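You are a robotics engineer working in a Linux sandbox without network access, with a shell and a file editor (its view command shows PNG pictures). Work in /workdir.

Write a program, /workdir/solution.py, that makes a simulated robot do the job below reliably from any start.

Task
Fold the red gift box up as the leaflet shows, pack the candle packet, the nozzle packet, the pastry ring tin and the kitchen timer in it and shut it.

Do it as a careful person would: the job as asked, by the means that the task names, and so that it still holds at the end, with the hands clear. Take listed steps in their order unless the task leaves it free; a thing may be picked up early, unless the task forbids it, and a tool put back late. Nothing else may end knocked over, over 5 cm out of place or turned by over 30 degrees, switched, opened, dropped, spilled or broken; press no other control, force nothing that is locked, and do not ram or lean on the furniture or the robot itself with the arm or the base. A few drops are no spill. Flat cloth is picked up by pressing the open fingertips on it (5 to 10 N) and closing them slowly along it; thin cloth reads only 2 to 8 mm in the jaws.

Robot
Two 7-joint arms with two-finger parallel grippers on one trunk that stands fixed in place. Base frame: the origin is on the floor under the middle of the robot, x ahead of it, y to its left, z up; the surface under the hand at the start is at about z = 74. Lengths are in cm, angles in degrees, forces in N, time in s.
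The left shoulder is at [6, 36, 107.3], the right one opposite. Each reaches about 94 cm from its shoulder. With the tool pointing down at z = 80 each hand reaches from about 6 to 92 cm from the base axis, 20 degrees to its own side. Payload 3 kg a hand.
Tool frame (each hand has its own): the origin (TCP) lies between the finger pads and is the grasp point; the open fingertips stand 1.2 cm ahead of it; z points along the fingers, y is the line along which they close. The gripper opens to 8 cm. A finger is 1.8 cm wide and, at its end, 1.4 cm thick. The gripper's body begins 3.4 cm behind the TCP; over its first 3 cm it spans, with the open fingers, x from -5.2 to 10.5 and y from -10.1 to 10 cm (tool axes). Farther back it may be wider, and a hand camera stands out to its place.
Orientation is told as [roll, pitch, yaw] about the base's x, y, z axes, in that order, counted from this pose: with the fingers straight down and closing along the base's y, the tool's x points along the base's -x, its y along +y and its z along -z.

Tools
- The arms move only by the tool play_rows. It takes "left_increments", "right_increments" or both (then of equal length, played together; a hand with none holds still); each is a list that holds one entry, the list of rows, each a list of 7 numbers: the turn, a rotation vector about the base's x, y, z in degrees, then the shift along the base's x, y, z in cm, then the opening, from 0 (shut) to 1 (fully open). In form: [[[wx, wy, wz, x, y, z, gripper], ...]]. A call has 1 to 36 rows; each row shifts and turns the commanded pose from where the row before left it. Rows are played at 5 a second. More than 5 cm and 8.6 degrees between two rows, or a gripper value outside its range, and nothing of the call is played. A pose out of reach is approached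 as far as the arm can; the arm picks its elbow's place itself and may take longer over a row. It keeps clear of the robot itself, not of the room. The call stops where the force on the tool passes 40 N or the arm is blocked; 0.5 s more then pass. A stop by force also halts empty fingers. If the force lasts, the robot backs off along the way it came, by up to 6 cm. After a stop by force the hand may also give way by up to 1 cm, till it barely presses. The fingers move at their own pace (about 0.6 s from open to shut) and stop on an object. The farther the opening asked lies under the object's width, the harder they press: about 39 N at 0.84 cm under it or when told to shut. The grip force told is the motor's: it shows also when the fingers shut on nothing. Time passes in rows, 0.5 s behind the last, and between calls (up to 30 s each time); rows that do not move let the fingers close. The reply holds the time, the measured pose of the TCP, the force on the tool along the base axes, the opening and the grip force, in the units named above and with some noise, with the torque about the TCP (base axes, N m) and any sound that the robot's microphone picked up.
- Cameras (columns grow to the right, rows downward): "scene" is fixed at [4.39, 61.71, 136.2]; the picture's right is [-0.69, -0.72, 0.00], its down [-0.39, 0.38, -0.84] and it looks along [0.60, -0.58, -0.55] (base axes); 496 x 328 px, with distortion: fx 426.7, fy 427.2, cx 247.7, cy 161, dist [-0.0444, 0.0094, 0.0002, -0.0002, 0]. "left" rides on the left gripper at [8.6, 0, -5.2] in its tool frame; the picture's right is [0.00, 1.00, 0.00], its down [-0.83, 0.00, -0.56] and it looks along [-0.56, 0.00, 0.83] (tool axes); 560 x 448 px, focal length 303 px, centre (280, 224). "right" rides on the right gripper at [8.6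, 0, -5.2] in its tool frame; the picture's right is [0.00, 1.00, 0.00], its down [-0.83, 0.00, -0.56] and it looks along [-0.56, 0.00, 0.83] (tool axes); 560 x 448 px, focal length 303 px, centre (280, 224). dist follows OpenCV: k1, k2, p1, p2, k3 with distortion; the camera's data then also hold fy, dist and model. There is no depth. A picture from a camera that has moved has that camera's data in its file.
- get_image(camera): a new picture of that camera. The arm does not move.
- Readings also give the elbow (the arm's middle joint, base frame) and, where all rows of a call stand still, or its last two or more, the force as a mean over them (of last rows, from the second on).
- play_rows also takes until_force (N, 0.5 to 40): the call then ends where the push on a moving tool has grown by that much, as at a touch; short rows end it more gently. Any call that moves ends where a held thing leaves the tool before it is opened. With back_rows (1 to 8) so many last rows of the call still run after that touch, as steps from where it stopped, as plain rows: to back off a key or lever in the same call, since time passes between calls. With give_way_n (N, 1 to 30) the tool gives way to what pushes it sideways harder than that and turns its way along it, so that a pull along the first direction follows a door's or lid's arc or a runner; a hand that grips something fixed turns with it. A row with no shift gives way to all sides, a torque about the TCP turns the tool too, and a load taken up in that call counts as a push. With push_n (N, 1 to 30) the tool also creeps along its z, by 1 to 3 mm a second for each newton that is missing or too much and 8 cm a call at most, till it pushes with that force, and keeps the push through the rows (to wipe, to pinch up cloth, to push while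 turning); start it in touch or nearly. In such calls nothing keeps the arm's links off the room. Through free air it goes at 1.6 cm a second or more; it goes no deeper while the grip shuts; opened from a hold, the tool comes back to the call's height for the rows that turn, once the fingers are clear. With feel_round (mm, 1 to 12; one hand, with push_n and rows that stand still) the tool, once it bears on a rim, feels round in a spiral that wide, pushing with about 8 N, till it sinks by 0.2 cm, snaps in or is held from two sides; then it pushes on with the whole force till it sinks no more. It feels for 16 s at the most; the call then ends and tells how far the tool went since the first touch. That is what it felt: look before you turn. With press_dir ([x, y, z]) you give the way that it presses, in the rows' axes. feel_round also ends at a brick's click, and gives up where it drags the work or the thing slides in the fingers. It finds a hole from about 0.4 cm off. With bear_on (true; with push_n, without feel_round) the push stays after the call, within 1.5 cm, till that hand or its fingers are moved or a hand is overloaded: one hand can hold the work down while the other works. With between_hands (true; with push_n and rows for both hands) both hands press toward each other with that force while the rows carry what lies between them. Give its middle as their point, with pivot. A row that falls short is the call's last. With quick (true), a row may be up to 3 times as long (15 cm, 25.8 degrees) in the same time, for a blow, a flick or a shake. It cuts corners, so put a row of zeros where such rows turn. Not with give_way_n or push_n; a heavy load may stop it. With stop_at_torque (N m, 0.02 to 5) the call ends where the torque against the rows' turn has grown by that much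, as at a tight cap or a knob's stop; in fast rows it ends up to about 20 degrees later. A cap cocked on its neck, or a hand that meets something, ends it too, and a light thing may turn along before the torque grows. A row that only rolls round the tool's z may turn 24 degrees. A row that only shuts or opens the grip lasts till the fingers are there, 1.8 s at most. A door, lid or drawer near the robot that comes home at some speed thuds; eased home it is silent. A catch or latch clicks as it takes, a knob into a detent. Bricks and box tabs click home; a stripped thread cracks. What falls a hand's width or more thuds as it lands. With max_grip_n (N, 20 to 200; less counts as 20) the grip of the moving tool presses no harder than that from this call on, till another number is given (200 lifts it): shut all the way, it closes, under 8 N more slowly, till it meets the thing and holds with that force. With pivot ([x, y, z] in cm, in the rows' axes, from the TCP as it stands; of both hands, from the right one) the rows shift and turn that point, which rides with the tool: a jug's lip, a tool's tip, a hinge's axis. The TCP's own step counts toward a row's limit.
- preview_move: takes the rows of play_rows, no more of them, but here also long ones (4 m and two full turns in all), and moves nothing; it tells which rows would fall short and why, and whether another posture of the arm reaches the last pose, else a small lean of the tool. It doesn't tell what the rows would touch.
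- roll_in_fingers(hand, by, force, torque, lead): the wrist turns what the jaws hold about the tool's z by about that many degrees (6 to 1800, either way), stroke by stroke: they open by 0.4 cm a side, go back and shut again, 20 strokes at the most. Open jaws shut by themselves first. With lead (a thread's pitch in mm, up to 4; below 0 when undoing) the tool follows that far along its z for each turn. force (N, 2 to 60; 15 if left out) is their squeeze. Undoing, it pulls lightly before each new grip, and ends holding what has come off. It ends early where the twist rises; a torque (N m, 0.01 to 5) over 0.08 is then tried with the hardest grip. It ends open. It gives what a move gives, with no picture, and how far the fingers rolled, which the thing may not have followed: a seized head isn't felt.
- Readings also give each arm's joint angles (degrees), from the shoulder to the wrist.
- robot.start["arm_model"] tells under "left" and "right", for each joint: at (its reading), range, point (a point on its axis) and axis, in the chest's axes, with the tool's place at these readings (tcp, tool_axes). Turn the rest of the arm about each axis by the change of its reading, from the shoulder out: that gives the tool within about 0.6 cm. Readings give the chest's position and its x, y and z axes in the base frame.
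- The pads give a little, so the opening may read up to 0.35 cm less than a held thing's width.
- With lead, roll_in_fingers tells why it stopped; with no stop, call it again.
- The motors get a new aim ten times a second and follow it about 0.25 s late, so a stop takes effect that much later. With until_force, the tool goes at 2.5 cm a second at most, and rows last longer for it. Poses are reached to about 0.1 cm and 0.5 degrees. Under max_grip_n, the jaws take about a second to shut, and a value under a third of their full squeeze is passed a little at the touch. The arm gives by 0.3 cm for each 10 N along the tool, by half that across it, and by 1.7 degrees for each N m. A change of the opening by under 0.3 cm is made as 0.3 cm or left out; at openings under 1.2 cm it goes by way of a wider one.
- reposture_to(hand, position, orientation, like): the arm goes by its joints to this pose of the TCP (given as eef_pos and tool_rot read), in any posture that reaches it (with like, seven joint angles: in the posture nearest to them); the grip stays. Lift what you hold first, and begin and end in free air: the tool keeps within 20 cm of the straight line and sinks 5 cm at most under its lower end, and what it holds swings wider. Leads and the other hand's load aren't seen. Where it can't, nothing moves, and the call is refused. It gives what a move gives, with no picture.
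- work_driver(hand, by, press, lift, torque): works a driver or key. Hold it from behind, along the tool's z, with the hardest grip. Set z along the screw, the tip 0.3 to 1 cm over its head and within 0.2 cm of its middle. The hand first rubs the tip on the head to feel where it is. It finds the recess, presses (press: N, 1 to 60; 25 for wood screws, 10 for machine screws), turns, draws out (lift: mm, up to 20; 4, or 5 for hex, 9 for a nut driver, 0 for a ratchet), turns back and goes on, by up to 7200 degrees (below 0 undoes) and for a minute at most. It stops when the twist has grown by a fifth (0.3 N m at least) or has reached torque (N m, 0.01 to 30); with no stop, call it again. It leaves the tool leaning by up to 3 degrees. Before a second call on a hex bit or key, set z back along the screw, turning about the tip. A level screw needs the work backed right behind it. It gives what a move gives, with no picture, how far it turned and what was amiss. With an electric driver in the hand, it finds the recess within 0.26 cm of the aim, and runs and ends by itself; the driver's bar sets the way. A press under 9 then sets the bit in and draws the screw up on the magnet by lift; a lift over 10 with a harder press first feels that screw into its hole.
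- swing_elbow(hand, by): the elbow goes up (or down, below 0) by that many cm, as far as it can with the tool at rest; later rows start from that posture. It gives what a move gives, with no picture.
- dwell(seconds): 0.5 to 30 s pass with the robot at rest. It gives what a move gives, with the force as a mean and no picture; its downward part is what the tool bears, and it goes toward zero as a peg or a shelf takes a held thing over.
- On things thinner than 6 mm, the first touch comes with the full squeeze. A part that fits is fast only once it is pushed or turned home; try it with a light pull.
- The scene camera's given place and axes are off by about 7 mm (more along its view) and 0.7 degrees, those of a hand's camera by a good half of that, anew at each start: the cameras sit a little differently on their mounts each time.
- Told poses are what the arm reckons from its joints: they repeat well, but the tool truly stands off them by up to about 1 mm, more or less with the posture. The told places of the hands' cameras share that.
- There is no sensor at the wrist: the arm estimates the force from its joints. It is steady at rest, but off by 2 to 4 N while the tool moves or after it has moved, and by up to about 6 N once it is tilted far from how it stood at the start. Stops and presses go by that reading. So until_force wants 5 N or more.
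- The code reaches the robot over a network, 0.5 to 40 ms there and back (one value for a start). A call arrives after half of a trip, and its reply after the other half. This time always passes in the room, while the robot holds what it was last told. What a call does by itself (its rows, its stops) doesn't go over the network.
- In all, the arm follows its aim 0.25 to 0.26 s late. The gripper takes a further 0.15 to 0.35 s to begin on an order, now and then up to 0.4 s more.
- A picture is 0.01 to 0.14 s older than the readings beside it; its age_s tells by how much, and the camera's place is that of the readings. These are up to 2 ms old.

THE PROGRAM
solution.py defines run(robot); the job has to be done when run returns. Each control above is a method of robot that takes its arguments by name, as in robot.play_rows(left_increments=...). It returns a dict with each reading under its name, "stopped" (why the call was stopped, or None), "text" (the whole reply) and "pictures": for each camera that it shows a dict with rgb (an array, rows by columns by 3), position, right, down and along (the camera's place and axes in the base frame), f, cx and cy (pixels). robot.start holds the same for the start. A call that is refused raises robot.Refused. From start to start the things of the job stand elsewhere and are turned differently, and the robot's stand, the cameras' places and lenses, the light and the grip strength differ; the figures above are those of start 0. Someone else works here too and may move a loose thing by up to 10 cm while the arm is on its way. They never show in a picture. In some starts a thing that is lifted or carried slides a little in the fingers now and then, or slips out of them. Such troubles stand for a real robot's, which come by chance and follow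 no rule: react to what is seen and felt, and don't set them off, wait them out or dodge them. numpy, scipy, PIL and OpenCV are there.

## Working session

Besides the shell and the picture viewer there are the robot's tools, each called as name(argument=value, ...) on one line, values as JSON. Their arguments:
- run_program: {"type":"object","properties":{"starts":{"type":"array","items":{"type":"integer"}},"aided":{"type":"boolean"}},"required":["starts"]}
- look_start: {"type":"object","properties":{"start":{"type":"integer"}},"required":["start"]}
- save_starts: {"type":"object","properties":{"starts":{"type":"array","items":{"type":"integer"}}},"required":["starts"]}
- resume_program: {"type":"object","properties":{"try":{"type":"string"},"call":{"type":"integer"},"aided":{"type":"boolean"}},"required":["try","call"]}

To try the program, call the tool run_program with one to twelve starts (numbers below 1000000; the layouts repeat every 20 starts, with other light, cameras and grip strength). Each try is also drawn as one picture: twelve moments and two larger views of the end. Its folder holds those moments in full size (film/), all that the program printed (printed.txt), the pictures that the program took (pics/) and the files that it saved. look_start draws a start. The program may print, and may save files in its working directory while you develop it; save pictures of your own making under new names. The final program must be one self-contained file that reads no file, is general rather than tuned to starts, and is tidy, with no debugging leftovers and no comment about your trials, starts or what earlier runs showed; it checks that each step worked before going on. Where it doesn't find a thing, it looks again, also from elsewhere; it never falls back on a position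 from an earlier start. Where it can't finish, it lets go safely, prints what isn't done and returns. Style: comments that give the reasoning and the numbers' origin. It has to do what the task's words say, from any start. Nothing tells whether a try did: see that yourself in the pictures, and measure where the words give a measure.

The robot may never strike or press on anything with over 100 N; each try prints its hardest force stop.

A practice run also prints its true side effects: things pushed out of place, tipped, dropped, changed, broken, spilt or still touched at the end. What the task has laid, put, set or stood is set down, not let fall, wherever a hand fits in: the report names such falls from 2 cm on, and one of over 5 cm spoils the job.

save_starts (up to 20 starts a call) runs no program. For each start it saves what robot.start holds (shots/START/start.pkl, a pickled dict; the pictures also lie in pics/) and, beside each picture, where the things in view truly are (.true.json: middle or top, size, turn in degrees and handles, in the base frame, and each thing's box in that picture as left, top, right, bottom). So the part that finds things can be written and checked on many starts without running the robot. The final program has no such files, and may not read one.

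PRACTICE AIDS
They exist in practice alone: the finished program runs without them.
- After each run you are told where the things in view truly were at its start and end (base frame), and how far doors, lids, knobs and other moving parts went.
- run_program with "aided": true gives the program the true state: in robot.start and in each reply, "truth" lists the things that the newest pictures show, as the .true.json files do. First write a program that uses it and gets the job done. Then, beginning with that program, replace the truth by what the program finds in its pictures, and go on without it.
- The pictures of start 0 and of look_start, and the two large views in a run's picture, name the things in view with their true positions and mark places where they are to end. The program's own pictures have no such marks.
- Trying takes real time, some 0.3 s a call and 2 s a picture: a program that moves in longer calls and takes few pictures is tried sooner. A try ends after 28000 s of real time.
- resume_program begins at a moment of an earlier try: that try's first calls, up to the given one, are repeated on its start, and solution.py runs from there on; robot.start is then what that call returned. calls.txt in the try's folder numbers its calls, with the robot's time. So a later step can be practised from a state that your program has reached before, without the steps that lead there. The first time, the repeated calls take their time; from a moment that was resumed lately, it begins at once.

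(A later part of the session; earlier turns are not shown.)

```bash
cd /workdir && cat src/a_head.py src/b_box.py src/c_arm.py
```

```text
"""Fold the red gift box as its leaflet shows, pack the four goods and shut it.

Lengths are in cm, angles in degrees, forces in N.  Most motions are written in the box's own
frame: the origin is on the table under the middle of the base panel, v points to the front
wall, u runs across the box and z is up.  The lid lies toward -v.
"""
from collections import namedtuple
from contextlib import suppress
from itertools import product

import cv2
import numpy as np
from scipy.ndimage import binary_opening, distance_transform_edt, gaussian_filter1d, map_coordinates
from scipy.optimize import least_squares
from scipy.spatial.transform import Rotation

TABLE = 74.0                                # height of the table top, from the task
HANDS = ('left', 'right')
OTHER = {'left': 'right', 'right': 'left'}
SIGN = {'left': 1, 'right': -1}             # the side of the box (in v) that a hand works from
U, V, UP = np.eye(3)
DOWN = np.diag([-1.0, 1.0, -1.0])           # the tool's axes at roll = pitch = yaw = 0


class Trouble(Exception):
    """A step cannot be finished."""


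def vec(*values):
    return np.array(values, float)


def unit(v):
    return v / np.linalg.norm(v)


def cos(degrees):
    return np.cos(np.radians(degrees))


def sin(degrees):
    return np.sin(np.radians(degrees))


def turn(axis, degrees):
    """Rotation matrix about a unit axis."""
    return cv2.Rodrigues(np.radians(degrees) * np.asarray(axis, float))[0]


def heading(v):
    return np.degrees(np.arctan2(v[1], v[0]))


def wrap(degrees, period=360):
    return (degrees + period / 2) % period - period / 2


# ---------------------------------------------------------------------------------------------
# The box: rigid card panels on hinges.  Sizes were measured on pictures of the flat blank.
# ---------------------------------------------------------------------------------------------
CARD = 0.3                                  # thickness; hinges lie in the middle of the card
SIDE_U, WALL_V, WALL = 7.65, 8.15, 4.92     # hinges of the sides and walls; their height
EAR_V = 7.82                                # hinges of the ears
TOP_V, INNER_V, FRONT_END = 13.07, 13.74, 18.4
LID, WING_U, WING, FLAP = 15.28, 7.18, 4.05, 3.84
LID_V = -WALL_V - WALL
FLAP_V = LID_V - LID
DOUBLE_V = 7.81                             # middle of the finished double front wall


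def _panels():
    """name -> (parent, point on the hinge, direction away from it, outline), all as they lie flat."""
    def both(half):
        return half + [(-u, v) for u, v in reversed(half)]

    panels = {
        'base': (None, None, None, both([(SIDE_U, -WALL_V), (SIDE_U, WALL_V)])),
        'front': ('base', WALL_V * V, V, both([(7.73, WALL_V), (7.73, TOP_V)])),
        'top': ('front', TOP_V * V, V, both([(7.33, TOP_V), (7.33, INNER_V)])),
        'inner': ('top', INNER_V * V, V, both([(7.33, INNER_V), (7.0, FRONT_END), (5.9, FRONT_END),
                                               (5.7, 18.69), (2.76, 18.69), (2.56, FRONT_END)])),
        'back': ('base', -WALL_V * V, -V, both([(SIDE_U, -WALL_V), (SIDE_U, LID_V)])),
        'lid': ('back', LID_V * V, -V, both([(WING_U, LID_V), (WING_U, FLAP_V)])),
        'flap': ('lid', FLAP_V * V, -V, both([(6.65, FLAP_V), (5.5, FLAP_V - FLAP)]))}
    for name, s in (('near', -1), ('far', 1)):
        def mirrored(points):
            return [(s * u, v) for u, v in points]

        edge, wing = SIDE_U + WALL, WING_U + WING
        panels[name + ' side'] = ('base', s * SIDE_U * U, s * U, mirrored(
            [(SIDE_U, -EAR_V), (edge, -EAR_V), (edge, EAR_V), (SIDE_U, EAR_V)]))
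        for end, f, reach in (('front', 1, 13.78), ('back', -1, 13.44)):
            panels[f'{name} {end} ear'] = (name + ' side', f * EAR_V * V, f * V, mirrored(
                [(7.95, f * EAR_V), (12.32, f * EAR_V), (12.32, f * (reach - 1.95)),
                 (11.3, f * reach), (7.95, f * reach)]))
        panels[name + ' wing'] = ('lid', s * WING_U * U, s * U, mirrored(
            [(WING_U, -13.6), (8.2, -13.9), (9.2, -14.8), (10.2, -16.15), (wing, -18.1),
             (wing, -26.05), (WING_U, -27.58)]))
    outlines = {name: np.array([(u, v, 0.0) for u, v in p[3]]) for name, p in panels.items()}
    # A folded crease is red out to its corner, so both panels reach a little over their hinge.
    for name, (parent, hinge, out, _) in list(panels.items())[1:]:
        for outline, way in ((outlines[parent], out), (outlines[name], -out)):
            outline[np.abs((outline - hinge) @ out) < 0.01] += 0.4 * CARD * way
    return {name: (*p[:3], outlines[name]) for name, p in panels.items()}


PANELS = _panels()
POSE = ('x', 'y', 'yaw')


def flat_box(x, y, yaw):
    """A box is a dict of its place on the table and the angle of each crease."""
    return dict({name: 0.0 for name in PANELS if name != 'base'}, x=x, y=y, yaw=yaw)


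def box_frame(box):
    return turn(UP, box['yaw']), vec(box['x'], box['y'], TABLE)


def panel_frames(box):
    """name -> (rotation, shift) that takes a panel from its flat outline to the robot's base frame."""
    R, t = box_frame(box)
    frames = {'base': (R, t + UP * CARD / 2)}
    for name, (parent, hinge, out, _) in PANELS.items():
        if parent:
            R, t = frames[parent]
            fold = turn((out[1], -out[0], 0), box[name])
            frames[name] = (R @ fold, t + R @ (hinge - fold @ hinge))
    return frames


# ---------------------------------------------------------------------------------------------
# Poses of the tool, and a model of the arms to check a motion on before it is played
# ---------------------------------------------------------------------------------------------
Pose = namedtuple('Pose', 'p R opening')    # the TCP, the tool's axes as columns, the jaws in cm
TIP = 1.2                                   # the fingertips' end stands this far ahead of the TCP
CAMERA = vec(8.6, 0, -5.2)                  # the hand camera's place, in the tool's frame
FINGER = 1.4                                # thickness of a finger at its end


def axes(z, camera):
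    """Tool axes with the fingers along z and the camera (the tool's x) toward a side."""
    x = unit(camera - (camera @ z) * z)
    return np.c_[x, np.cross(z, x), z]


def leaning(toward, degrees, camera):
    """Fingers down, with the hand's body leaning toward a side."""
    return axes(-UP * cos(degrees) - toward * sin(degrees), camera)


def tool(point, R, opening, aside=0 * U):
    """The pose that puts the fingers' end on a point: its middle, or `aside` along the jaws."""
    offset = np.sign(aside @ R[:, 1]) * np.linalg.norm(aside)
    return Pose(np.asarray(point, float) - R @ (0, offset, TIP), R, opening)


def shifted(pose, by):
    return pose._replace(p=pose.p + by)


def at_height(pose, z):
    return pose._replace(p=vec(*pose.p[:2], z))


def moved(pose, R, t):
    return Pose(R @ pose.p + t, R @ pose.R, pose.opening)


# Denavit-Hartenberg rows (a, d, alpha) with the distances between the axes in
# robot.start['arm_model']; the angle of a row is SENSE * reading + ZERO.
LINKS = ((0, 0, 0), (0, 0, -90), (0, 31.6, 90), (8.25, 0, 90), (-8.25, 38.4, -90), (0, 0, 90), (8.8, 0, 90))
SENSE, ZERO = vec(1, 1, 1, -1, 1, -1, 1), vec(0, 0, 0, 0, 0, 180, 45)
# Balls (x, y, z, radius) that cover each link and the gripper, sized from pictures of the robot.
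LINK_BALLS = (
    ((0, 0, 0, 6), (0, -7, 0, 6), (0, 0, -12, 6), (0, 0, -18, 6)),
    ((0, 0, 7, 6), (0, -6, 0, 6), (0, -12, 0, 6), (0, -17, 0, 6)),
    ((0, 0, -12, 6), (0, 0, -6, 6), (8.25, 0, 0, 5.7), (8.25, 5.5, 0, 5.7), (4, 3, -2, 5.7)),
    ((0, 0, 0, 5.7), (0, 0, 5.5, 5.7), (-8.25, 6, 0, 5.7), (-8.25, 10, 0, 5.7), (-4, 3, 3, 5.7)),
    ((0, 0, -22, 5.7), (0, 3, -19, 5.3), (0, 6, -15, 4.3), (0, 8, -10, 3.8), (0, 8.5, -5, 4.2),
     (0, 8, 0, 5.2), (0, 5, 0, 5.2)),
    ((0, 0, 0, 5), (0, 0, 2, 5), (8.8, 0, 0, 4.7), (8.8, 4, 0, 4.6), (8.8, -3, 0, 4.6), (4.4, 1.5, 0, 5)),
    ((0, 0, 7.5, 4.6), (4.3, 4.3, 8, 3.2)))
GRIPPER_BALLS = ([(0, y, z, 2.5) for y in np.linspace(-7.6, 7.6, 6) for z in (-5.8, -8.5)]
                 + [(9, 0, -6.5, 2.0), (5, 0, -8, 2), (-3.8, 0, -5.4, 2), (-3.8, 0, -7.3, 2), (0, 0, 0, 1.4)])
ARM_BALLS = sum(map(len, LINK_BALLS[:6]))   # the balls after these are fixed to the tool


class Arm:
    """Kinematics for many postures at once; `q` holds a row of seven readings for each."""

    def __init__(self, hand, start):
        self.low, self.high = np.array(start['arm_model'][hand]['range'], float).T
        # The arm is stretched out at an elbow reading of 27; the wrist's axes line up at 0.
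        self.usable = np.maximum(self.low, (-180, -180, -180, 33, -180, 0, -360))
        self.shoulder = vec(6, 36 * SIGN[hand], 107.3)
        self.root = np.diag(vec(1, -SIGN[hand], 1, 1))      # the left arm mirrors the right one
        self.root[:3, 3] = self.shoulder
        self.fixed = [np.block([[turn(U, alpha), vec(a, -d * sin(alpha), d * cos(alpha))[:, None]],
                                [vec(0, 0, 0, 1)]]) for a, d, alpha in LINKS]
        self.to_tool = np.eye(4)
        p, R, _ = measured(start, hand)
        flange = self.frames(np.array([start[hand + '_joint angles']]))[0, 6]
        self.to_tool = np.linalg.inv(flange) @ np.block([[R, p[:, None]], [vec(0, 0, 0, 1)]])

    def frames(self, q):
        """The frames of the seven links and of the tool."""
        angles = SENSE * q + ZERO
        c, s = cos(angles)[..., None], sin(angles)[..., None]
        frames, T = np.empty((len(q), 8, 4, 4)), np.tile(self.root, (len(q), 1, 1))
        for i, fixed in enumerate(self.fixed):
            T = (T.reshape(-1, 4) @ fixed).reshape(-1, 4, 4)
            x, y = T[..., 0].copy(), T[..., 1].copy()
            T[..., 0], T[..., 1] = c[:, i] * x + s[:, i] * y, c[:, i] * y - s[:, i] * x
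            frames[:, i] = T
        frames[:, 7] = T @ self.to_tool
        return frames

    def solve(self, q, p, R, rounds):
        """Least joint motion toward the poses, as the robot's own; returns q and the miss in cm."""
        for _ in range(rounds):
            frames = self.frames(q)[:, :, :3]
            spin = frames[:, :7, :, 2] * (SENSE * self.root[1, 1])[:, None]
            tcp, now = frames[:, 7, :, 3], frames[:, 7, :, :3]
            J = np.concatenate([np.cross(spin, tcp[:, None] - frames[:, :7, :, 3]) / 30, spin], 2)
            error = np.c_[(p - tcp) / 30, np.cross(now, R, axis=1).sum(2) / 2]
            error *= np.minimum(1, 0.4 / (np.linalg.norm(error, axis=1, keepdims=True) + 1e-9))
            step = J @ np.linalg.solve(J.transpose(0, 2, 1) @ J + 1e-3 * np.eye(6), error[..., None])
            q = np.clip(q + np.degrees(step[..., 0]), self.low, self.high)
        reached = self.frames(q)[:, 7, :3]
        return q, (np.linalg.norm(reached[..., 3] - p, axis=1)
                   + 15 * np.linalg.norm(reached[..., :3] - R, axis=(1, 2)))

    def margin(self, q):
        return np.minimum(q - self.usable, self.high - q).min(-1)

    def balls(self, q):
        frames = self.frames(q)[:, :, :3]
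        groups = [np.array(group, float) for group in (*LINK_BALLS, GRIPPER_BALLS)]
        centres = [np.c_[g[:, :3], np.ones(len(g))] @ frames[:, i].transpose(0, 2, 1) for i, g in enumerate(groups)]
        radii = np.vstack(groups)[:, 3:]
        return np.concatenate([np.concatenate(centres, 1), np.tile(radii, (len(q), 1, 1))], 2)


def measured(reply, hand):
    R = Rotation.from_euler('xyz', reply[hand + '_tool_rot'], degrees=True).as_matrix() @ DOWN
    return Pose(vec(*reply[hand + '_eef_pos']), R, reply[hand + '_grip_width'])


def arm_gap(left, right, grippers=False):
    """Least gap between two arms' balls over a motion; that of the grippers counts only if asked for."""
    a, b = left[..., :3], right[..., :3]
    squares = (a ** 2).sum(-1)[..., None] + (b ** 2).sum(-1)[:, None] - 2 * a @ b.transpose(0, 2, 1)
    gaps = np.sqrt(np.maximum(squares, 0)).min(0) - left[0, :, 3:] - right[0, :, 3]
    if not grippers:
        gaps[ARM_BALLS:, ARM_BALLS:] = np.inf
    return gaps.min()
```

```bash
cd /workdir && cat src/e_vision.py src/e_world.py
```

```text
# ---------------------------------------------------------------------------------------------
# Vision
# ---------------------------------------------------------------------------------------------
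class View:
    """A picture with its camera.  `mount` corrects the camera's told place (cm) and axes (degrees)."""

    def __init__(self, picture, mount, robot_balls=()):
        self.rgb = cv2.GaussianBlur(picture['rgb'].astype(np.float32), (0, 0), 0.7)
        self.told = np.array([picture[k] for k in ('right', 'down', 'along')], float).T
        self.told_place = np.array(picture['position'], float)
        self.focus, self.centre = picture['f'], vec(picture['cx'], picture['cy'])
        self.correct(mount)
        red, green, blue = self.rgb.transpose(2, 0, 1)
        # The card's red is over twice its green and blue; the pink packet, the floor and the
        # table stay well under 1.8 times.
        self.red = red > 1.8 * np.maximum(green, blue) + 4
        self.redness = red - green
        hidden = np.zeros(self.red.shape, np.uint8)
        for ball in robot_balls:
            depth = (ball[:3] - self.place) @ self.axes[:, 2]
            if depth > ball[3] + 1:
                at = self.project(ball[:3])
                size = self.focus * ball[3] * np.linalg.norm(ball[:3] - self.place) / depth ** 2
                if np.abs(at).max() < 2000:
                    cv2.circle(hidden, (int(at[0]), int(at[1])), int(size), 1, -1)
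        self.hidden = hidden.astype(bool) & ~self.red
        self.evidence = np.where(self.red, 1.0, np.where(self.hidden, 0.0, -1.0)).astype(np.float32)

    def correct(self, mount):
        self.place = self.told_place + self.told @ mount[:3]
        self.axes = self.told @ cv2.Rodrigues(np.radians(mount[3:]))[0]

    def project(self, points):
        d = (points - self.place) @ self.axes
        return self.centre + self.focus * d[..., :2] / np.maximum(d[..., 2:], 0.5)

    def on_plane(self, pixels, z):
        """Where the rays through the pixels meet a level plane."""
        xy = (np.asarray(pixels, float) - self.centre) / self.focus
        rays = xy @ self.axes[:, :2].T + self.axes[:, 2]
        return self.place + rays * (z - self.place[2]) / np.minimum(rays[..., 2:], -0.05)

    def sample(self, image, pixels):
        """Interpolated values at an (n, m, 2) array of pixels; NaN outside the picture."""
        x, y = pixels.astype(np.float32).transpose(2, 0, 1)
        return cv2.remap(image, x, y, cv2.INTER_LINEAR, borderValue=(np.nan,) * 3)

    def face(self, frame, points):
        """Points of a panel, on the face that is turned to the camera."""
        R, t = frame
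        return (points + UP * np.sign((self.place - t) @ R[:, 2]) * CARD / 2) @ R.T + t

    def silhouette(self, frames):
        mask = np.zeros(self.red.shape, np.uint8)
        for name, panel in PANELS.items():
            corners = self.project(self.face(frames[name], panel[3]))
            cv2.fillPoly(mask, [np.round(corners * 8).astype(np.int32)], 1, shift=3)
        return mask


def _rim(outline, step=0.5):
    """Points along a panel's outline, clear of its corners, and their tangents."""
    points, tangents = [], []
    for a, b in zip(outline, np.roll(outline, -1, 0)):
        n = int(np.linalg.norm(b - a) / step) - 1
        points += [a + (b - a) * (k + 1) / (n + 1) for k in range(n)]
        tangents += [unit(b - a)] * max(n, 0)
    return np.reshape(points, (-1, 3)), np.reshape(tangents, (-1, 3))


RIMS = {name: _rim(panel[3]) for name, panel in PANELS.items()}


def overlap(views, box):
    """Red pixels that the box would cover, less the other pixels that it would cover."""
    frames = panel_frames(box)
    return sum(float(view.evidence[view.silhouette(frames) > 0].sum()) for view in views)


def rough_fit(views, start, free):
    """Climb to the best overlap, in steps that halve from 4 cm, 12 degrees of yaw, 24 of a crease."""
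    def merit(box):
        # A crease has to earn its move, so that one that is out of sight stays put.
        moves = [abs(box[key] - start[key]) if -15 < box[key] < 135 else np.inf for key in free if key not in POSE]
        return overlap(views, box) - 8 * sum(moves)

    box, best = start, merit(start)
    for scale in (1, 0.5, 0.25, 0.12):
        improved = True
        while improved:
            improved = False
            for key, way in product(free, (1, -1)):
                trial = {**box, key: box[key] + way * scale * {'x': 4, 'y': 4, 'yaw': 12}.get(key, 24)}
                score = merit(trial)
                if score > best + 1:
                    box, best, improved = trial, score, True
    return box


def rim_pixels(view, frames, along=0.0):
    return view.project(np.vstack([view.face(frames[name], points + along * tangents)
                                   for name, (points, tangents) in RIMS.items()]))


def match_edges(view, box, reach):
    """For the rim points on the box's silhouette: the nearby edge of the red area in the picture.

    Returns their indices, their outward normals, the edges' pixels, and how many were in sight.
    """
    frames = panel_frames(box)
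    at = rim_pixels(view, frames)
    normal = (rim_pixels(view, frames, 0.1) - at)[:, ::-1] * (1, -1)
    normal /= np.linalg.norm(normal, axis=1, keepdims=True) + 1e-9
    mask = view.silhouette(frames).astype(np.float32)

    def across(image, offsets):
        return view.sample(image, at[:, None] + normal[:, None] * np.asarray(offsets, float)[:, None])

    sides = across(mask, (-2.5, 2.5))
    normal *= np.where(sides[:, :1] < sides[:, 1:], -1, 1)
    on_rim = (across(mask, (-5, -2.5)).min(1) > 0.9) & (across(mask, (2.5, 5, 8)).max(1) < 0.1)
    on_rim &= across(view.hidden.astype(np.float32), (0, 3)).max(1) < 0.1
    offsets = np.arange(-reach, reach + 0.1, 0.5)
    fall = np.nan_to_num(across(view.redness, offsets - 1) - across(view.redness, offsets + 1))
    is_edge = (across(view.evidence, offsets - 2.5) > 0) & (across(view.evidence, offsets + 2.5) < 0)
    peak = np.where(is_edge, fall, 0).argmax(1)
    near_peak = np.clip(fall, 0, None) ** 2 * (np.abs(offsets - offsets[peak, None]) <= 1.5)
    shift = near_peak @ offsets / (near_peak.sum(1) + 1e-9)
    found = np.flatnonzero(on_rim & is_edge.any(1) & (fall[np.arange(len(at)), peak] > 8))
    return found, normal[found], (at + normal * shift[:, None])[found], int(on_rim.sum())


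def fine_fit(views, start, spread, build):
    """Least squares on the silhouette's edges.

    `build` turns the unknowns into a box, `spread` says how far each may be from `start`.
    Returns the unknowns and the share of the rim in sight that lies within 2 pixels of an edge.
    """
    x = np.array(start, float)
    for reach in (9, 7, 5, 4, 3, 3):
        box = build(x)
        matches = [match_edges(view, box, reach) for view in views]

        def misses(unknowns):
            frames = panel_frames(build(unknowns))
            return np.concatenate([((rim_pixels(view, frames)[i] - edge) * normal).sum(1)
                                   for view, (i, normal, edge, _) in zip(views, matches)])

        miss = misses(x)
        J = np.array([(misses(x + 0.02 * e) - miss) / 0.02 for e in np.eye(len(x))]).T
        # Neighbouring points err together, so each counts as if it were 3 pixels uncertain.
        weight = 1 / (1 + (miss / (0.3 * reach)) ** 2) / 9
        prior = 1 / np.square(spread)
        x -= np.linalg.solve(J.T * weight @ J + np.diag(prior), J.T * weight @ miss + prior * (x - start))
    return x, np.sum(np.abs(misses(x)) < 2) / max(60, sum(m[3] for m in matches))


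def fit_box(views, box, expected):
    """The box as the views show it, and the fit's quality.

    `expected` names the creases that have been worked on, with the angles that they should have.
    The fit sets out from there, from the old angles and from half-way between, for a failed fold.
    """
    # The other creases may have crept by a degree or two.
    spread = [{'x': 3, 'y': 3, 'yaw': 8}.get(key, 10 if key in expected else 1.5) for key in box]
    fits = []
    for done in (1, 0, 0.5) if any(abs(box[key] - expected[key]) > 15 for key in expected) else (1,):
        start = {key: old + done * (expected.get(key, old) - old) for key, old in box.items()}
        start = rough_fit(views, start, POSE + tuple(expected))
        x, quality = fine_fit(views, list(start.values()), spread, lambda x: dict(zip(box, x)))
        fit = dict(zip(box, x))
        fits.append((overlap(views, fit) + 150 * (done == 1), fit, quality))
    return max(fits, key=lambda fit: fit[0])[1:]


def ear_angle(views, box, name):
    """A folded ear lies within the box's outline, but its brown top edge shows against the red."""
    _, hinge, out, outline = PANELS[name]
    top = hinge + np.linspace(1, 3.6, 12)[:, None] * out + outline[2, 0] * U
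    below = top - np.sign(outline[2, 0]) * 0.7 * U

    def contrast(angle):
        frame = panel_frames({**box, name: angle})[name]
        lines = [top @ frame[0].T + frame[1]]
        samples = [view.sample(view.evidence, view.project(np.array(lines + [view.face(frame, below)])))
                   for view in views]
        return sum(np.nansum(face - edge) for edge, face in samples)

    angles = np.arange(-15.0, 125)
    return angles[gaussian_filter1d([contrast(angle) for angle in angles], 2.5).argmax()]


def find_blank(views):
    """The flat blank, from the largest red patch on the table; None if there is none."""
    patches = []
    for view in views:
        count, labels, stats, _ = cv2.connectedComponentsWithStats(view.red.astype(np.uint8))
        if count > 1:
            pixels = np.argwhere(labels == 1 + stats[1:, cv2.CC_STAT_AREA].argmax())[:, ::-1]
            patches.append(view.on_plane(pixels[::7], TABLE + CARD)[:, :2])
    points = max(patches, key=len, default=())
    if len(points) < 500:
        return None
    long_way = np.linalg.eigh(np.cov(points.T))[1][:, 1]
    # The middle of the blank's area lies 6.5 cm from the base's middle, toward the lid.
    guesses = [flat_box(*(points.mean(0) + 6.5 * d), wrap(heading(d) - 90)) for d in (long_way, -long_way)]
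    return max((rough_fit(views, guess, POSE) for guess in guesses), key=lambda box: overlap(views, box))


def calibrate(views, box):
    """Fit the blank and both cameras' mounts together; `views` maps a hand to its views.

    The blank is flat, of known shape and seen with the wrists turned differently, which fixes all
    six errors of a mount.  The task puts them near 0.4 cm and 0.4 degrees.
    """
    def build(x):
        for hand, mount in zip(HANDS, (x[3:9], x[9:])):
            for view in views[hand]:
                view.correct(mount)
        return flat_box(*x[:3])

    x, quality = fine_fit(views['left'] + views['right'], [box[key] for key in POSE] + [0] * 12,
                          [3, 3, 8] + [0.4] * 12, build)
    return build(x), {'left': x[3:9], 'right': x[9:]}, quality


Good = namedtuple('Good', 'hue length width bare')
# Hue in degrees, size in cm, and the height up to which the colour does not show: the tin's body is grey.
GOODS = {'candle packet': Good(218, 6.6, 4.2, 0), 'nozzle packet': Good(337, 6.2, 4.4, 0),
         'pastry ring tin': Good(130, 5.3, 5.3, 1.4), 'kitchen timer': Good(46, 5.5, 5.5, 0)}
THICK = 2.1                                 # all four are as high as this, to a millimetre
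FLOOR = 0.35                                # the tray's floor and the box's lie this high
LYING = FLOOR + THICK / 2                   # the height of a good's middle there
Sighting = namedtuple('Sighting', 'p R miss')       # a good's middle, its axes, the fit's miss in cm
COMPASS = np.c_[cos(np.arange(0, 360, 15)), sin(np.arange(0, 360, 15))]


def is_round(name):
    return GOODS[name].length == GOODS[name].width


def corners(name, p, R, bottom=0):
    """A good's top outline, and its outline at a height above its underside."""
    good = GOODS[name]
    shape = COMPASS if is_round(name) else np.array([(1, 1), (-1, 1), (-1, -1), (1, -1)])
    outline = shape * (good.length / 2, good.width / 2)
    return np.vstack([np.c_[outline, np.full(len(shape), z - THICK / 2)] for z in (THICK, bottom)]) @ R.T + p


def patches(view, name):
    """For each patch of the good's colour and about its size: its place and its extent in pixels."""
    hue, saturation, value = cv2.cvtColor(view.rgb, cv2.COLOR_RGB2HSV).transpose(2, 0, 1)
    # The higher saturation parts a good from a tinted table; the lower one takes in a lamp's glare.
    for least in (0.3, 0.12):
        mask = ((np.abs(wrap(hue - GOODS[name].hue)) < 13) & (saturation > least) & (value > 30)).astype(np.uint8)
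        mask = cv2.morphologyEx(cv2.medianBlur(mask, 3), cv2.MORPH_CLOSE, np.ones((5, 5), np.uint8))
        for contour in cv2.findContours(mask, cv2.RETR_EXTERNAL, cv2.CHAIN_APPROX_NONE)[0]:
            pixels = contour[:, 0].astype(float)
            middle = view.on_plane(pixels.mean(0), TABLE + LYING)
            scale = ((middle - view.place) @ view.axes[:, 2]) / view.focus
            if 2.5 < np.ptp(pixels, axis=0).max() * scale < 12 and cv2.contourArea(contour) * scale ** 2 > 3:
                yield middle, (pixels @ COMPASS.T).max(0) + 0.5


def fit_good(name, outlines, middle, tilts=((),)):
    """The pose that fits the good to its patch's extent in each view: level, or from these tilts on.

    The unknowns are x, y, yaw, the patch's bleed in pixels, the rise over the floor and two tilts.
    """
    def pose(x):
        x = np.r_[x, 0, 0]
        return (vec(x[0], x[1], TABLE + LYING + x[4]),
                turn(UP, x[2]) @ turn(U, x[5]) @ turn(V, x[6]))

    def misses(x):
        p, R = pose(x)
        points = corners(name, p, R, GOODS[name].bare)
        return np.concatenate([((view.project(points) @ COMPASS.T).max(0) + x[3] - extent)
                               * ((p - view.place) @ view.axes[:, 2]) / view.focus for view, extent in outlines]
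                              + [(0.1 * x[3], (0.1 if len(outlines) > 1 else 5) * x[4])])

    yaws = (0, 90) if is_round(name) else (0, 45, 90, 135)
    best = min((least_squares(misses, (*middle[:2], yaw, 0, 0, *tilt), x_scale='jac', max_nfev=25)
                for yaw, tilt in product(yaws, tilts)), key=lambda fit: fit.cost)
    return Sighting(*pose(best.x), np.sqrt(np.mean(best.fun ** 2)))


def find_good(views, name, may_tilt=False):
    """The good, as the patches of its colour that are most like it show it; None if there are none."""
    choices = [([(view, extent) for view, (_, extent) in zip(views, choice)], choice[0][0])
               for choice in product(*(patches(view, name) for view in views))
               if np.ptp([middle for middle, _ in choice], axis=0).max() < 5]
    if not choices:
        return None
    seen, choice = min(((fit_good(name, *choice), choice) for choice in choices), key=lambda fit: fit[0].miss)
    # A level good fits to about 0.04 cm.  After a slip it may lean on something or stand on edge.
    if may_tilt:
        tilted = fit_good(name, *choice, tilts=((30, 0), (-30, 0), (0, 30), (0, -30), (80, 0), (-80, 0), (0, 80)))
        if tilted.miss < min(0.65 * seen.miss, seen.miss - 0.025):
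            seen = tilted
    # Heights are only good to half a centimetre, so a low good is taken to lie on the floor.
    if seen.p[2] < TABLE + LYING + 0.5 and seen.R[2, 2] > cos(6):
        seen = seen._replace(p=vec(*seen.p[:2], TABLE + LYING))
    return seen if seen.miss < 0.9 else None


class Room:
    """The table's front edge, and a map in 1 cm cells of the things that stand on the table."""
    X, Y = np.arange(15.0, 110), np.arange(-80.0, 60)

    def __init__(self, views, box, goods):
        cells = np.dstack([*np.meshgrid(self.X, self.Y, indexing='ij'), np.full((self.X.size, self.Y.size), TABLE)])
        changes, seen, bare = [], [], []
        for view in views:
            pixels = view.project(cells)
            off_blank = distance_transform_edt(view.silhouette(panel_frames(box)) == 0)
            # Bare table is the smooth area round the blank.  The faintest outline of a thing, the
            # leaflet's, changes the brightness by 6 % a pixel, the grain by under 1 %.
            colour = np.log(cv2.GaussianBlur(view.rgb, (0, 0), 1.3) + 1)
            smooth = np.hypot(*np.gradient(colour, axis=(0, 1))).max(2) < 0.025
            areas = cv2.connectedComponents((smooth & ~view.hidden).astype(np.uint8), connectivity=4)[1]
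            around = np.bincount(areas[(off_blank > 4) & (off_blank < 9)], minlength=areas.max() + 1)
            table = (around > 0.1 * around.sum())[areas] & (areas > 0) | (off_blank < 5)
            bare.append(view.sample(table.astype(np.float32), pixels) > 0.5)
            seen.append(view.sample(view.hidden.astype(np.float32), pixels) == 0)
            colour = view.sample(np.where((off_blank < 5)[..., None], np.nan, colour), pixels)
            changes.append(np.abs(colour[2:] - colour[:-2]).sum(2))
        # The robot stands square to the table: the edge is the last row, short of the blank's middle,
        # along three quarters of which the colour changes by more than the table's own mottling.
        rows = [(x, np.percentile(row[row > 0], 25)) for x, row in zip(self.X[1:], np.hstack(changes))
                if x < box['x'] - 8 and np.sum(row > 0) > 40]
        self.edge = max((x for x, change in rows if change > 0.1), default=box['x'] - 10)
        # A cell is taken where no camera sees bare table; an unseen cell is like the nearest seen one.
        bare = np.any(bare, 0) | (cells[..., 0] < self.edge + 2)
        taken = binary_opening(np.any(seen, 0) & ~bare, np.ones((3, 3)))
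        taken = distance_transform_edt(~taken) < distance_transform_edt(~bare)
        # The tray reaches 16 cm from the goods' middle and stands 2.5 cm high with them.  All else is
        # taken to rise like the leaflet, which leans back by 33 degrees and is 27 cm high.
        on_tray = np.linalg.norm(cells - np.mean(goods, 0), axis=2) < 18
        self.heights = taken * np.where(on_tray, 2.5, np.minimum(1 + 1.6 * distance_transform_edt(taken), 27))
        self.mind(0)

    def mind(self, height):
        """Keep clear of the things that are higher than this."""
        heights = np.where(self.heights > height, self.heights, 0)
        self.distances = distance_transform_edt(np.arange(45) >= heights[..., None])

    def distance(self, points):
        """From the nearest thing; the map errs by about 1 cm on the safe side."""
        cells = np.moveaxis(points - (self.X[0], self.Y[0], TABLE), -1, 0)
        return map_coordinates(self.distances, cells, order=1, mode='nearest')

    def clearance(self, balls):
        """Of an arm's balls from the things, and from the unknown room beyond 90 cm to either side."""
        return (np.minimum(self.distance(balls[..., :3]), 90 - np.abs(balls[..., 1])) - balls[..., 3]).min()

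    def leeway(self, box):
        """Least distance of the box, with its lid laid flat, from the things on the table."""
        frames = panel_frames(dict(box, back=0, lid=0))
        return self.distance(np.vstack([RIMS[name][0][::3] @ R.T + t for name, (R, t) in frames.items()])).min()

    def bears(self, box):
        """Whether the box stands on the table as far as the root of its lid, where hands press."""
        R, t = box_frame(box)
        return min((R @ (u, v, 0) + t)[0] for u in (-SIDE_U, SIDE_U) for v in (WALL_V, -19)) > self.edge
```

```bash
cd /workdir && cat src/f_robot.py src/g_plan.py
```

```text
# ---------------------------------------------------------------------------------------------
# Moving the hands: for real, and in rehearsal
# ---------------------------------------------------------------------------------------------
# A hand that has no part in a motion waits out to its side, over a foot above the table.
PARKED = {'left': Pose(vec(38, 44, 108), DOWN, 8), 'right': Pose(vec(28, -60, 108), DOWN, 8)}
ROWS = 36                                   # the most that one call plays


class Hands:
    """Motions are written against this class, with all poses in the box's frame."""
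    box = None

    def in_room(self, pose):
        return moved(pose, *box_frame(self.box))

    def in_box(self, pose):
        R, t = box_frame(self.box)
        return moved(pose, R.T, -R.T @ t)

    def aim(self, hand):
        return self.in_box(self.aims[hand])

    def rows(self, hand, poses, step):
        """Straight lines through the poses, in rows of at most `step` cm and 2.7 degrees per cm."""
        rows, a = [], self.aims[hand]
        for b in map(self.in_room, poses):
            swing = Rotation.from_matrix(b.R @ a.R.T).as_rotvec()
            angle = np.degrees(np.linalg.norm(swing)) / np.clip(2.7 * step, 4, 8)
            count = int(np.ceil(max(1, np.linalg.norm(b.p - a.p) / step, angle)))
            rows += [Pose(a.p + k * (b.p - a.p), cv2.Rodrigues(k * swing)[0] @ a.R,
                          a.opening + k * (b.opening - a.opening)) for k in np.arange(1, count + 1) / count]
            a = b
        return rows

    def go(self, hand, *poses, step=3, **options):
        return self.play({hand: self.rows(hand, poses, step)}, **options)

    def together(self, step=3, **poses):
        self.play({hand: self.rows(hand, way, step) for hand, way in poses.items()})

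    def approach(self, hand, *poses, step=3):
        """Go through free air, then take out what the arm has missed its aim by."""
        self.go(hand, *poses, step=step)
        self.sync(hand)

    def grip(self, hand, opening, **options):
        self.go(hand, *[self.aim(hand)._replace(opening=opening)] * 4, **options)

    def rise(self, hand, z):
        self.go(hand, at_height(self.aim(hand), z))


class Rehearsal(Hands):
    """Stands in for the robot and only notes where the hands would go."""

    def __init__(self, job):
        self.box, self.goods, self.aims, self.path = dict(job.box), job.goods, {}, []

    def enter(self, **poses):
        self.aims = {hand: self.in_room(pose) for hand, pose in poses.items()}
        self.path, self.busy = [poses], list(poses)

    def play(self, rows, **options):
        for k in range(max(map(len, rows.values()))):
            self.aims.update({hand: way[k] for hand, way in rows.items() if k < len(way)})
            self.path.append({hand: self.aim(hand) for hand in self.aims})

    def touch(self, hand, pose, force):
        self.go(hand, pose)
        return 0.0

    def width(self, hand):
        return 0.0

    def sync(self, *args, **options):
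        pass

    wait = view = confirm = confirm_good = bear_on = pinch = expect = sync


class Job(Hands):
    """The real robot, and all that is known of the box and the room."""

    def __init__(self, robot):
        self.robot, self.reply = robot, robot.start
        self.arms = {hand: Arm(hand, robot.start) for hand in HANDS}
        self.aims = {hand: measured(robot.start, hand) for hand in HANDS}
        self.mounts = {hand: np.zeros(6) for hand in HANDS}
        self.box = flat_box(0, 0, 0)
        self.room = self.postures = None
        self.busy, self.goods = [], {}
        self.clicks = 0
        self.keep = KEEP
        self.random = np.random.default_rng(0)

    def joints(self, hand):
        return np.array([self.reply[hand + '_joint angles']], float)

    def width(self, hand):
        return self.reply[hand + '_grip_width']

    def sync(self, hand):
        self.aims[hand] = measured(self.reply, hand)._replace(opening=self.aims[hand].opening)

    def play(self, rows, **options):
        """Play rows of poses; returns whether a touch that was asked for ended them."""
        count = max(map(len, rows.values()))
        rows = {hand: way + way[-1:] * (count - len(way)) for hand, way in rows.items()}
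        for first in range(0, count, ROWS):
            increments = {}
            for hand, way in rows.items():
                way = [self.aims[hand]] + way[first:first + ROWS]
                increments[hand + '_increments'] = [[
                    [*Rotation.from_matrix(b.R @ a.R.T).as_rotvec(degrees=True).tolist(), *(b.p - a.p).tolist(),
                     float(np.clip(b.opening / 8, 0, 1))] for a, b in zip(way, way[1:])]]
                self.aims[hand] = way[-1]
            self.reply = self.robot.play_rows(**increments, **options)
            self.clicks += sum(line.count('click') for line in self.reply['text'].splitlines()
                               if line.startswith('heard'))
            stopped = self.reply['stopped']
            # The arm gives by 1.2 cm under the 40 N that stop a call; more means that it fell short.
            short = any(np.linalg.norm(measured(self.reply, hand).p - self.aims[hand].p) > 1.8 for hand in rows)
            if stopped or short or 'push_n' in options:
                for hand in rows:
                    self.sync(hand)
            if stopped and 'until_force' in options:
                return True
            if stopped or (short and 'push_n' not in options):
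                raise Trouble(stopped or 'a hand fell short of its pose')
        return False

    def touch(self, hand, pose, force):
        """Creep toward the pose till the push has grown by `force`; returns how far short that was."""
        self.go(hand, pose, step=0.25, until_force=force)
        self.sync(hand)
        return np.linalg.norm(self.aim(hand).p - pose.p)

    def expect(self, condition, complaint):
        if not condition:
            raise Trouble(complaint)

    def bear_on(self, hand, pose, force):
        """Press straight down at about this pose, and keep pressing while the other hand works."""
        self.sync(hand)
        self.play({hand: [self.aims[hand]] * 6}, push_n=force, bear_on=True, press_dir=[0, 0, -1])
        self.expect(np.linalg.norm(self.aim(hand).p - pose.p) < 0.8, f'the {hand} hand has not come to rest on the card')

    def pinch(self, hand, widths, force):
        """Shut the jaws, and make sure that they hold something as thick as expected."""
        self.grip(hand, 0, max_grip_n=force)
        self.wait(0.5)
        self.expect(widths[0] < self.width(hand) < widths[1], f'the {hand} jaws read {self.width(hand)} cm')

    def wait(self, seconds):
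        self.reply = self.robot.dwell(seconds=seconds)

    def enter(self, **poses):
        """Bring both arms, high over the table, into the postures that the plan has chosen."""
        self.busy = list(poses)
        now = {hand: self.joints(hand)[0] for hand in HANDS}
        choices = [[(first, self.route(first, now[OTHER[first]])),
                    (OTHER[first], self.route(OTHER[first], self.postures[first]))] for first in HANDS]
        for hand, (gap, corners) in max(choices, key=lambda moves: min(route[0] for _, route in moves)):
            self.expect(gap > 0, f'there is no free way for the {hand} arm')
            # In legs of 50 degrees at most, the robot keeps to the way that was checked.
            for a, b in zip(corners, corners[1:]):
                for posture in np.linspace(a, b, 1 + int(np.ceil((np.abs(b - a).max() - 3) / 50)))[1:]:
                    self.reposture(hand, posture)
        self.together(**{hand: [poses.get(hand, self.in_box(PARKED[hand]))] for hand in HANDS})

    def route(self, hand, other_posture):
        """A way by the joints to the planned posture: straight if that is free, else round a corner.

        Returns its least gap (to things, the other arm, the trunk, the box below) and its corners.
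        """
        arm, start, goal = self.arms[hand], self.joints(hand)[0], self.postures[hand]
        other = self.arms[OTHER[hand]].balls(other_posture[None])
        best = (-np.inf, None)
        for spread in np.linspace(0, 50, 150):
            corner = np.clip((start + goal) / 2 + spread * self.random.normal(size=7), arm.low + 8, arm.high - 8)
            balls = arm.balls(np.vstack([np.linspace(start, corner, 8), np.linspace(corner, goal, 8)]))
            hand_balls = balls[:, ARM_BALLS:]
            lowest = (hand_balls[..., 2] - hand_balls[..., 3]).min(1)
            gap = min(self.room.clearance(balls), arm_gap(balls, other, grippers=True) - 1,
                      hand_balls[..., 0].min() - 15, lowest.min() - lowest[[0, -1]].min() + 6)
            if gap > best[0]:
                best = (gap, [start, corner, goal] if spread else [start, goal])
            if best[0] > 3 - spread / 25:
                break
        return best

    def reposture(self, hand, posture):
        frame = self.arms[hand].frames(posture[None])[0, 7, :3]
        angles = Rotation.from_matrix(frame[:, :3] @ DOWN).as_euler('xyz', degrees=True)
        try:
            self.reply = self.robot.reposture_to(hand=hand, position=frame[:, 3].tolist(),
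                                                 orientation=angles.tolist(), like=posture.tolist())
        except self.robot.Refused as refusal:
            raise Trouble(f'the {hand} arm cannot change its posture: {refusal}')
        self.sync(hand)

    def view(self, hand):
        picture = self.robot.get_image(camera=hand)['pictures'][hand]
        p, R, opening = measured(self.reply, hand)
        # Balls along each finger, and over the other arm, mask what the robot itself hides.
        balls = [(*(p + R @ (0, side * (opening / 2 + y), z)), radius)
                 for side in (1, -1) for y, z, radius in ((0.6, 0.4, 1.4), (0.9, -1, 1.6), (1.3, -2.4, 1.9))]
        other = self.arms[OTHER[hand]].balls(self.joints(OTHER[hand]))[0] + (0, 0, 0, 0.7)
        return View(picture, self.mounts[hand], np.vstack([balls, other]))

    def look(self, expected):
        """Measure the box's place and the creases that are expected to have changed."""
        views = [self.view(hand) for hand in HANDS]
        box, quality = fit_box(views, self.box, expected)
        self.expect(quality > 0.7, 'the box does not look as expected')
        if box['front'] < 45:
            box.update({name: ear_angle(views, box, name) for name in expected
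                        if name.endswith(' ear') and box[name] > 45})
        self.box = box

    def follow(self, views):
        """Take the box's place from views that were made for something else, if they show it well."""
        box, quality = fit_box(views, self.box, {})
        if quality > 0.7:
            self.box.update({key: box[key] for key in POSE})

    def confirm(self, *hands):
        """A last look before a contact, since someone may have moved the box meanwhile."""
        box, quality = fit_box([self.view(hand) for hand in hands], self.box, {})
        off = np.hypot(box['x'] - self.box['x'], box['y'] - self.box['y']) + abs(box['yaw'] - self.box['yaw']) / 6
        # Views from so near and askew show too little of the box to fit as well as the others.
        self.expect(off < 1.2 and quality > 0.2, 'the box has been moved')

    def confirm_good(self, name):
        seen = find_good([self.view('left')], name)
        # One view takes the good to lie on the floor, so it errs by about as much as it is raised.
        leeway = 0.8 + abs(self.goods[name].p[2] - TABLE - LYING)
        self.expect(seen and np.linalg.norm((seen.p - self.goods[name].p)[:2]) < leeway, f'the {name} has been moved')


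# ---------------------------------------------------------------------------------------------
# Planning: where the box has to lie for a motion, and in which postures the arms begin it
# ---------------------------------------------------------------------------------------------
# A plan's score is the least of: the gap between the arms in cm, the gap to the things on the
# table plus 2.5 cm, and a third of the joints' margin in degrees.  The robot itself refuses rows
# where the modelled gap between the arms comes to about 1 cm.
AMPLE, LEAST = 4.0, 1.5
Plan = namedtuple('Plan', 'score place variant postures')


def rehearse(job, motion, variant):
    """The hands' poses along a motion, about 3 cm or 12 degrees apart."""
    rehearsal = Rehearsal(job)
    motion(rehearsal, **variant)
    path = rehearsal.path[:1]
    for poses in rehearsal.path:
        if any(np.linalg.norm(p.p - path[-1][hand].p) + 10 * np.linalg.norm(p.R - path[-1][hand].R) > 2.9
               for hand, p in poses.items()):
            path.append(poses)
    return path


def ways(job, hand, path, places):
    """For each place, an arm's best ways along the path, as (score, cost, first posture, balls)."""
    arm, now = job.arms[hand], job.joints(hand)
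    goals = [[moved(poses[hand], *box_frame(place)) if hand in poses else PARKED[hand] for place in places]
             for poses in path]
    p, R = (np.array([[pose[k] for pose in row] for row in goals]) for k in (0, 1))
    seeds = np.vstack([now, job.random.uniform(arm.low + 20, arm.high - 20, (89, 7))])
    which = np.repeat(np.arange(len(places)), len(seeds))
    q, miss = arm.solve(np.tile(seeds, (len(places), 1)), p[0, which], R[0, which], 25)
    useful = np.flatnonzero((miss < 0.2) & (arm.margin(q) > 3 * LEAST))
    useful = useful[np.unique(np.c_[which, np.round(q / 25)][useful], axis=0, return_index=True)[1]]
    q, which = q[useful], which[useful]
    track, score = [], np.full(len(q), AMPLE)
    for t in range(len(path)):
        if t == 0 or not np.array_equal(p[t, 0], p[t - 1, 0]) or not np.array_equal(R[t, 0], R[t - 1, 0]):
            q, miss = arm.solve(q, p[t, which], R[t, which], 2)
            elbow = arm.frames(q)[:, 3, :3, 3]          # to stay high, off the trunk and not far behind it
            score = np.min([score, np.where(miss < 0.3, arm.margin(q) / 3, -miss), elbow[:, 2] - TABLE - 20,
                            np.hypot(*elbow[:, :2].T) - 22, elbow[:, 0] + 14], 0)
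        track.append(q)
    track = np.stack(track, 1)
    cost = np.abs(track[:, 0] - now).sum(1) / 800      # of equals, the nearest posture wins
    elbows = arm.frames(track[:, 0])[:, 3, :3, 3]
    chosen = [[] for _ in places]
    for i in np.argsort(cost - score):
        others = chosen[which[i]]
        if score[i] > LEAST and len(others) < 6 and all(np.linalg.norm(elbows[i] - elbows[j]) > 5 for j in others):
            others.append(i)
    return [[(min(score[i], job.room.clearance(balls) + 2.5), cost[i], track[i, 0], balls)
             for i in indices for balls in [arm.balls(track[i])]] for indices in chosen]


def best_plan(job, motion, variants, places):
    """Earlier variants and nearer places are preferred.  The score is 0 if nothing can be done."""
    best, merit = Plan(0, None, None, None), 0
    for rank, variant in enumerate(variants):
        if merit > AMPLE - 0.5:
            break
        path = rehearse(job, motion, variant)
        for place, lefts, rights in zip(places, *(ways(job, hand, path, places) for hand in HANDS)):
            effort = (rank / 10 + np.hypot(place['x'] - job.box['x'], place['y'] - job.box['y']) / 60
                      + abs(place['yaw'] - job.box['yaw']) / 200)
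            for left, right in product(lefts, rights):
                score, cost = min(left[0], right[0]), left[1] + right[1] + effort
                if score > LEAST and score - cost > merit:
                    score = min(score, arm_gap(left[3], right[3]))
                    if score > LEAST and score - cost > merit:
                        best, merit = Plan(score, place, variant, dict(left=left[2], right=right[2])), score - cost
    return best


def free_places(job):
    """Places to which the box can be slid without meeting a thing or leaving the table."""
    places = [dict(job.box, x=job.room.edge + x, y=y, yaw=yaw)
              for x in range(9, 28, 3) for y in range(-38, -7, 4) for yaw in range(-45, 76, 15)]
    tightest = min(job.room.leeway(job.box), 1.5) - 0.5

    def reachable(place):
        return all(job.room.leeway({key: old + k * (place[key] - old) for key, old in job.box.items()}) >= tightest
                   for k in (0.2, 0.4, 0.6, 0.8))

    return [place for place in places if job.room.bears(place) and job.room.leeway(place) > 2 and reachable(place)]


def perform(job, motion, variants=({},)):
    """Play a motion where the box lies."""
    plan = best_plan(job, motion, variants, [job.box])
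    if plan.score < LEAST:
        raise Trouble(f'the arms cannot reach for {motion.__name__}')
    job.postures = plan.postures
    return motion(job, **plan.variant)


def make_room(job, motion, variants=({},)):
    """Slide the box to a better place for a motion, unless it lies well enough."""
    here = best_plan(job, motion, variants, [job.box]).score if job.room.bears(job.box) else 0
    if here < AMPLE - 1:
        plan = best_plan(job, motion, variants, free_places(job))
        if plan.score > here + 0.5:
            perform(job, slide_box, options(place=[plan.place], lean=(0, 20), camera=(1, -1), hand=HANDS[::-1]))
            inspect(job)


def options(**choices):
    """Every combination of the choices, as variants for a motion."""
    return [dict(zip(choices, values)) for values in product(*choices.values())]
```

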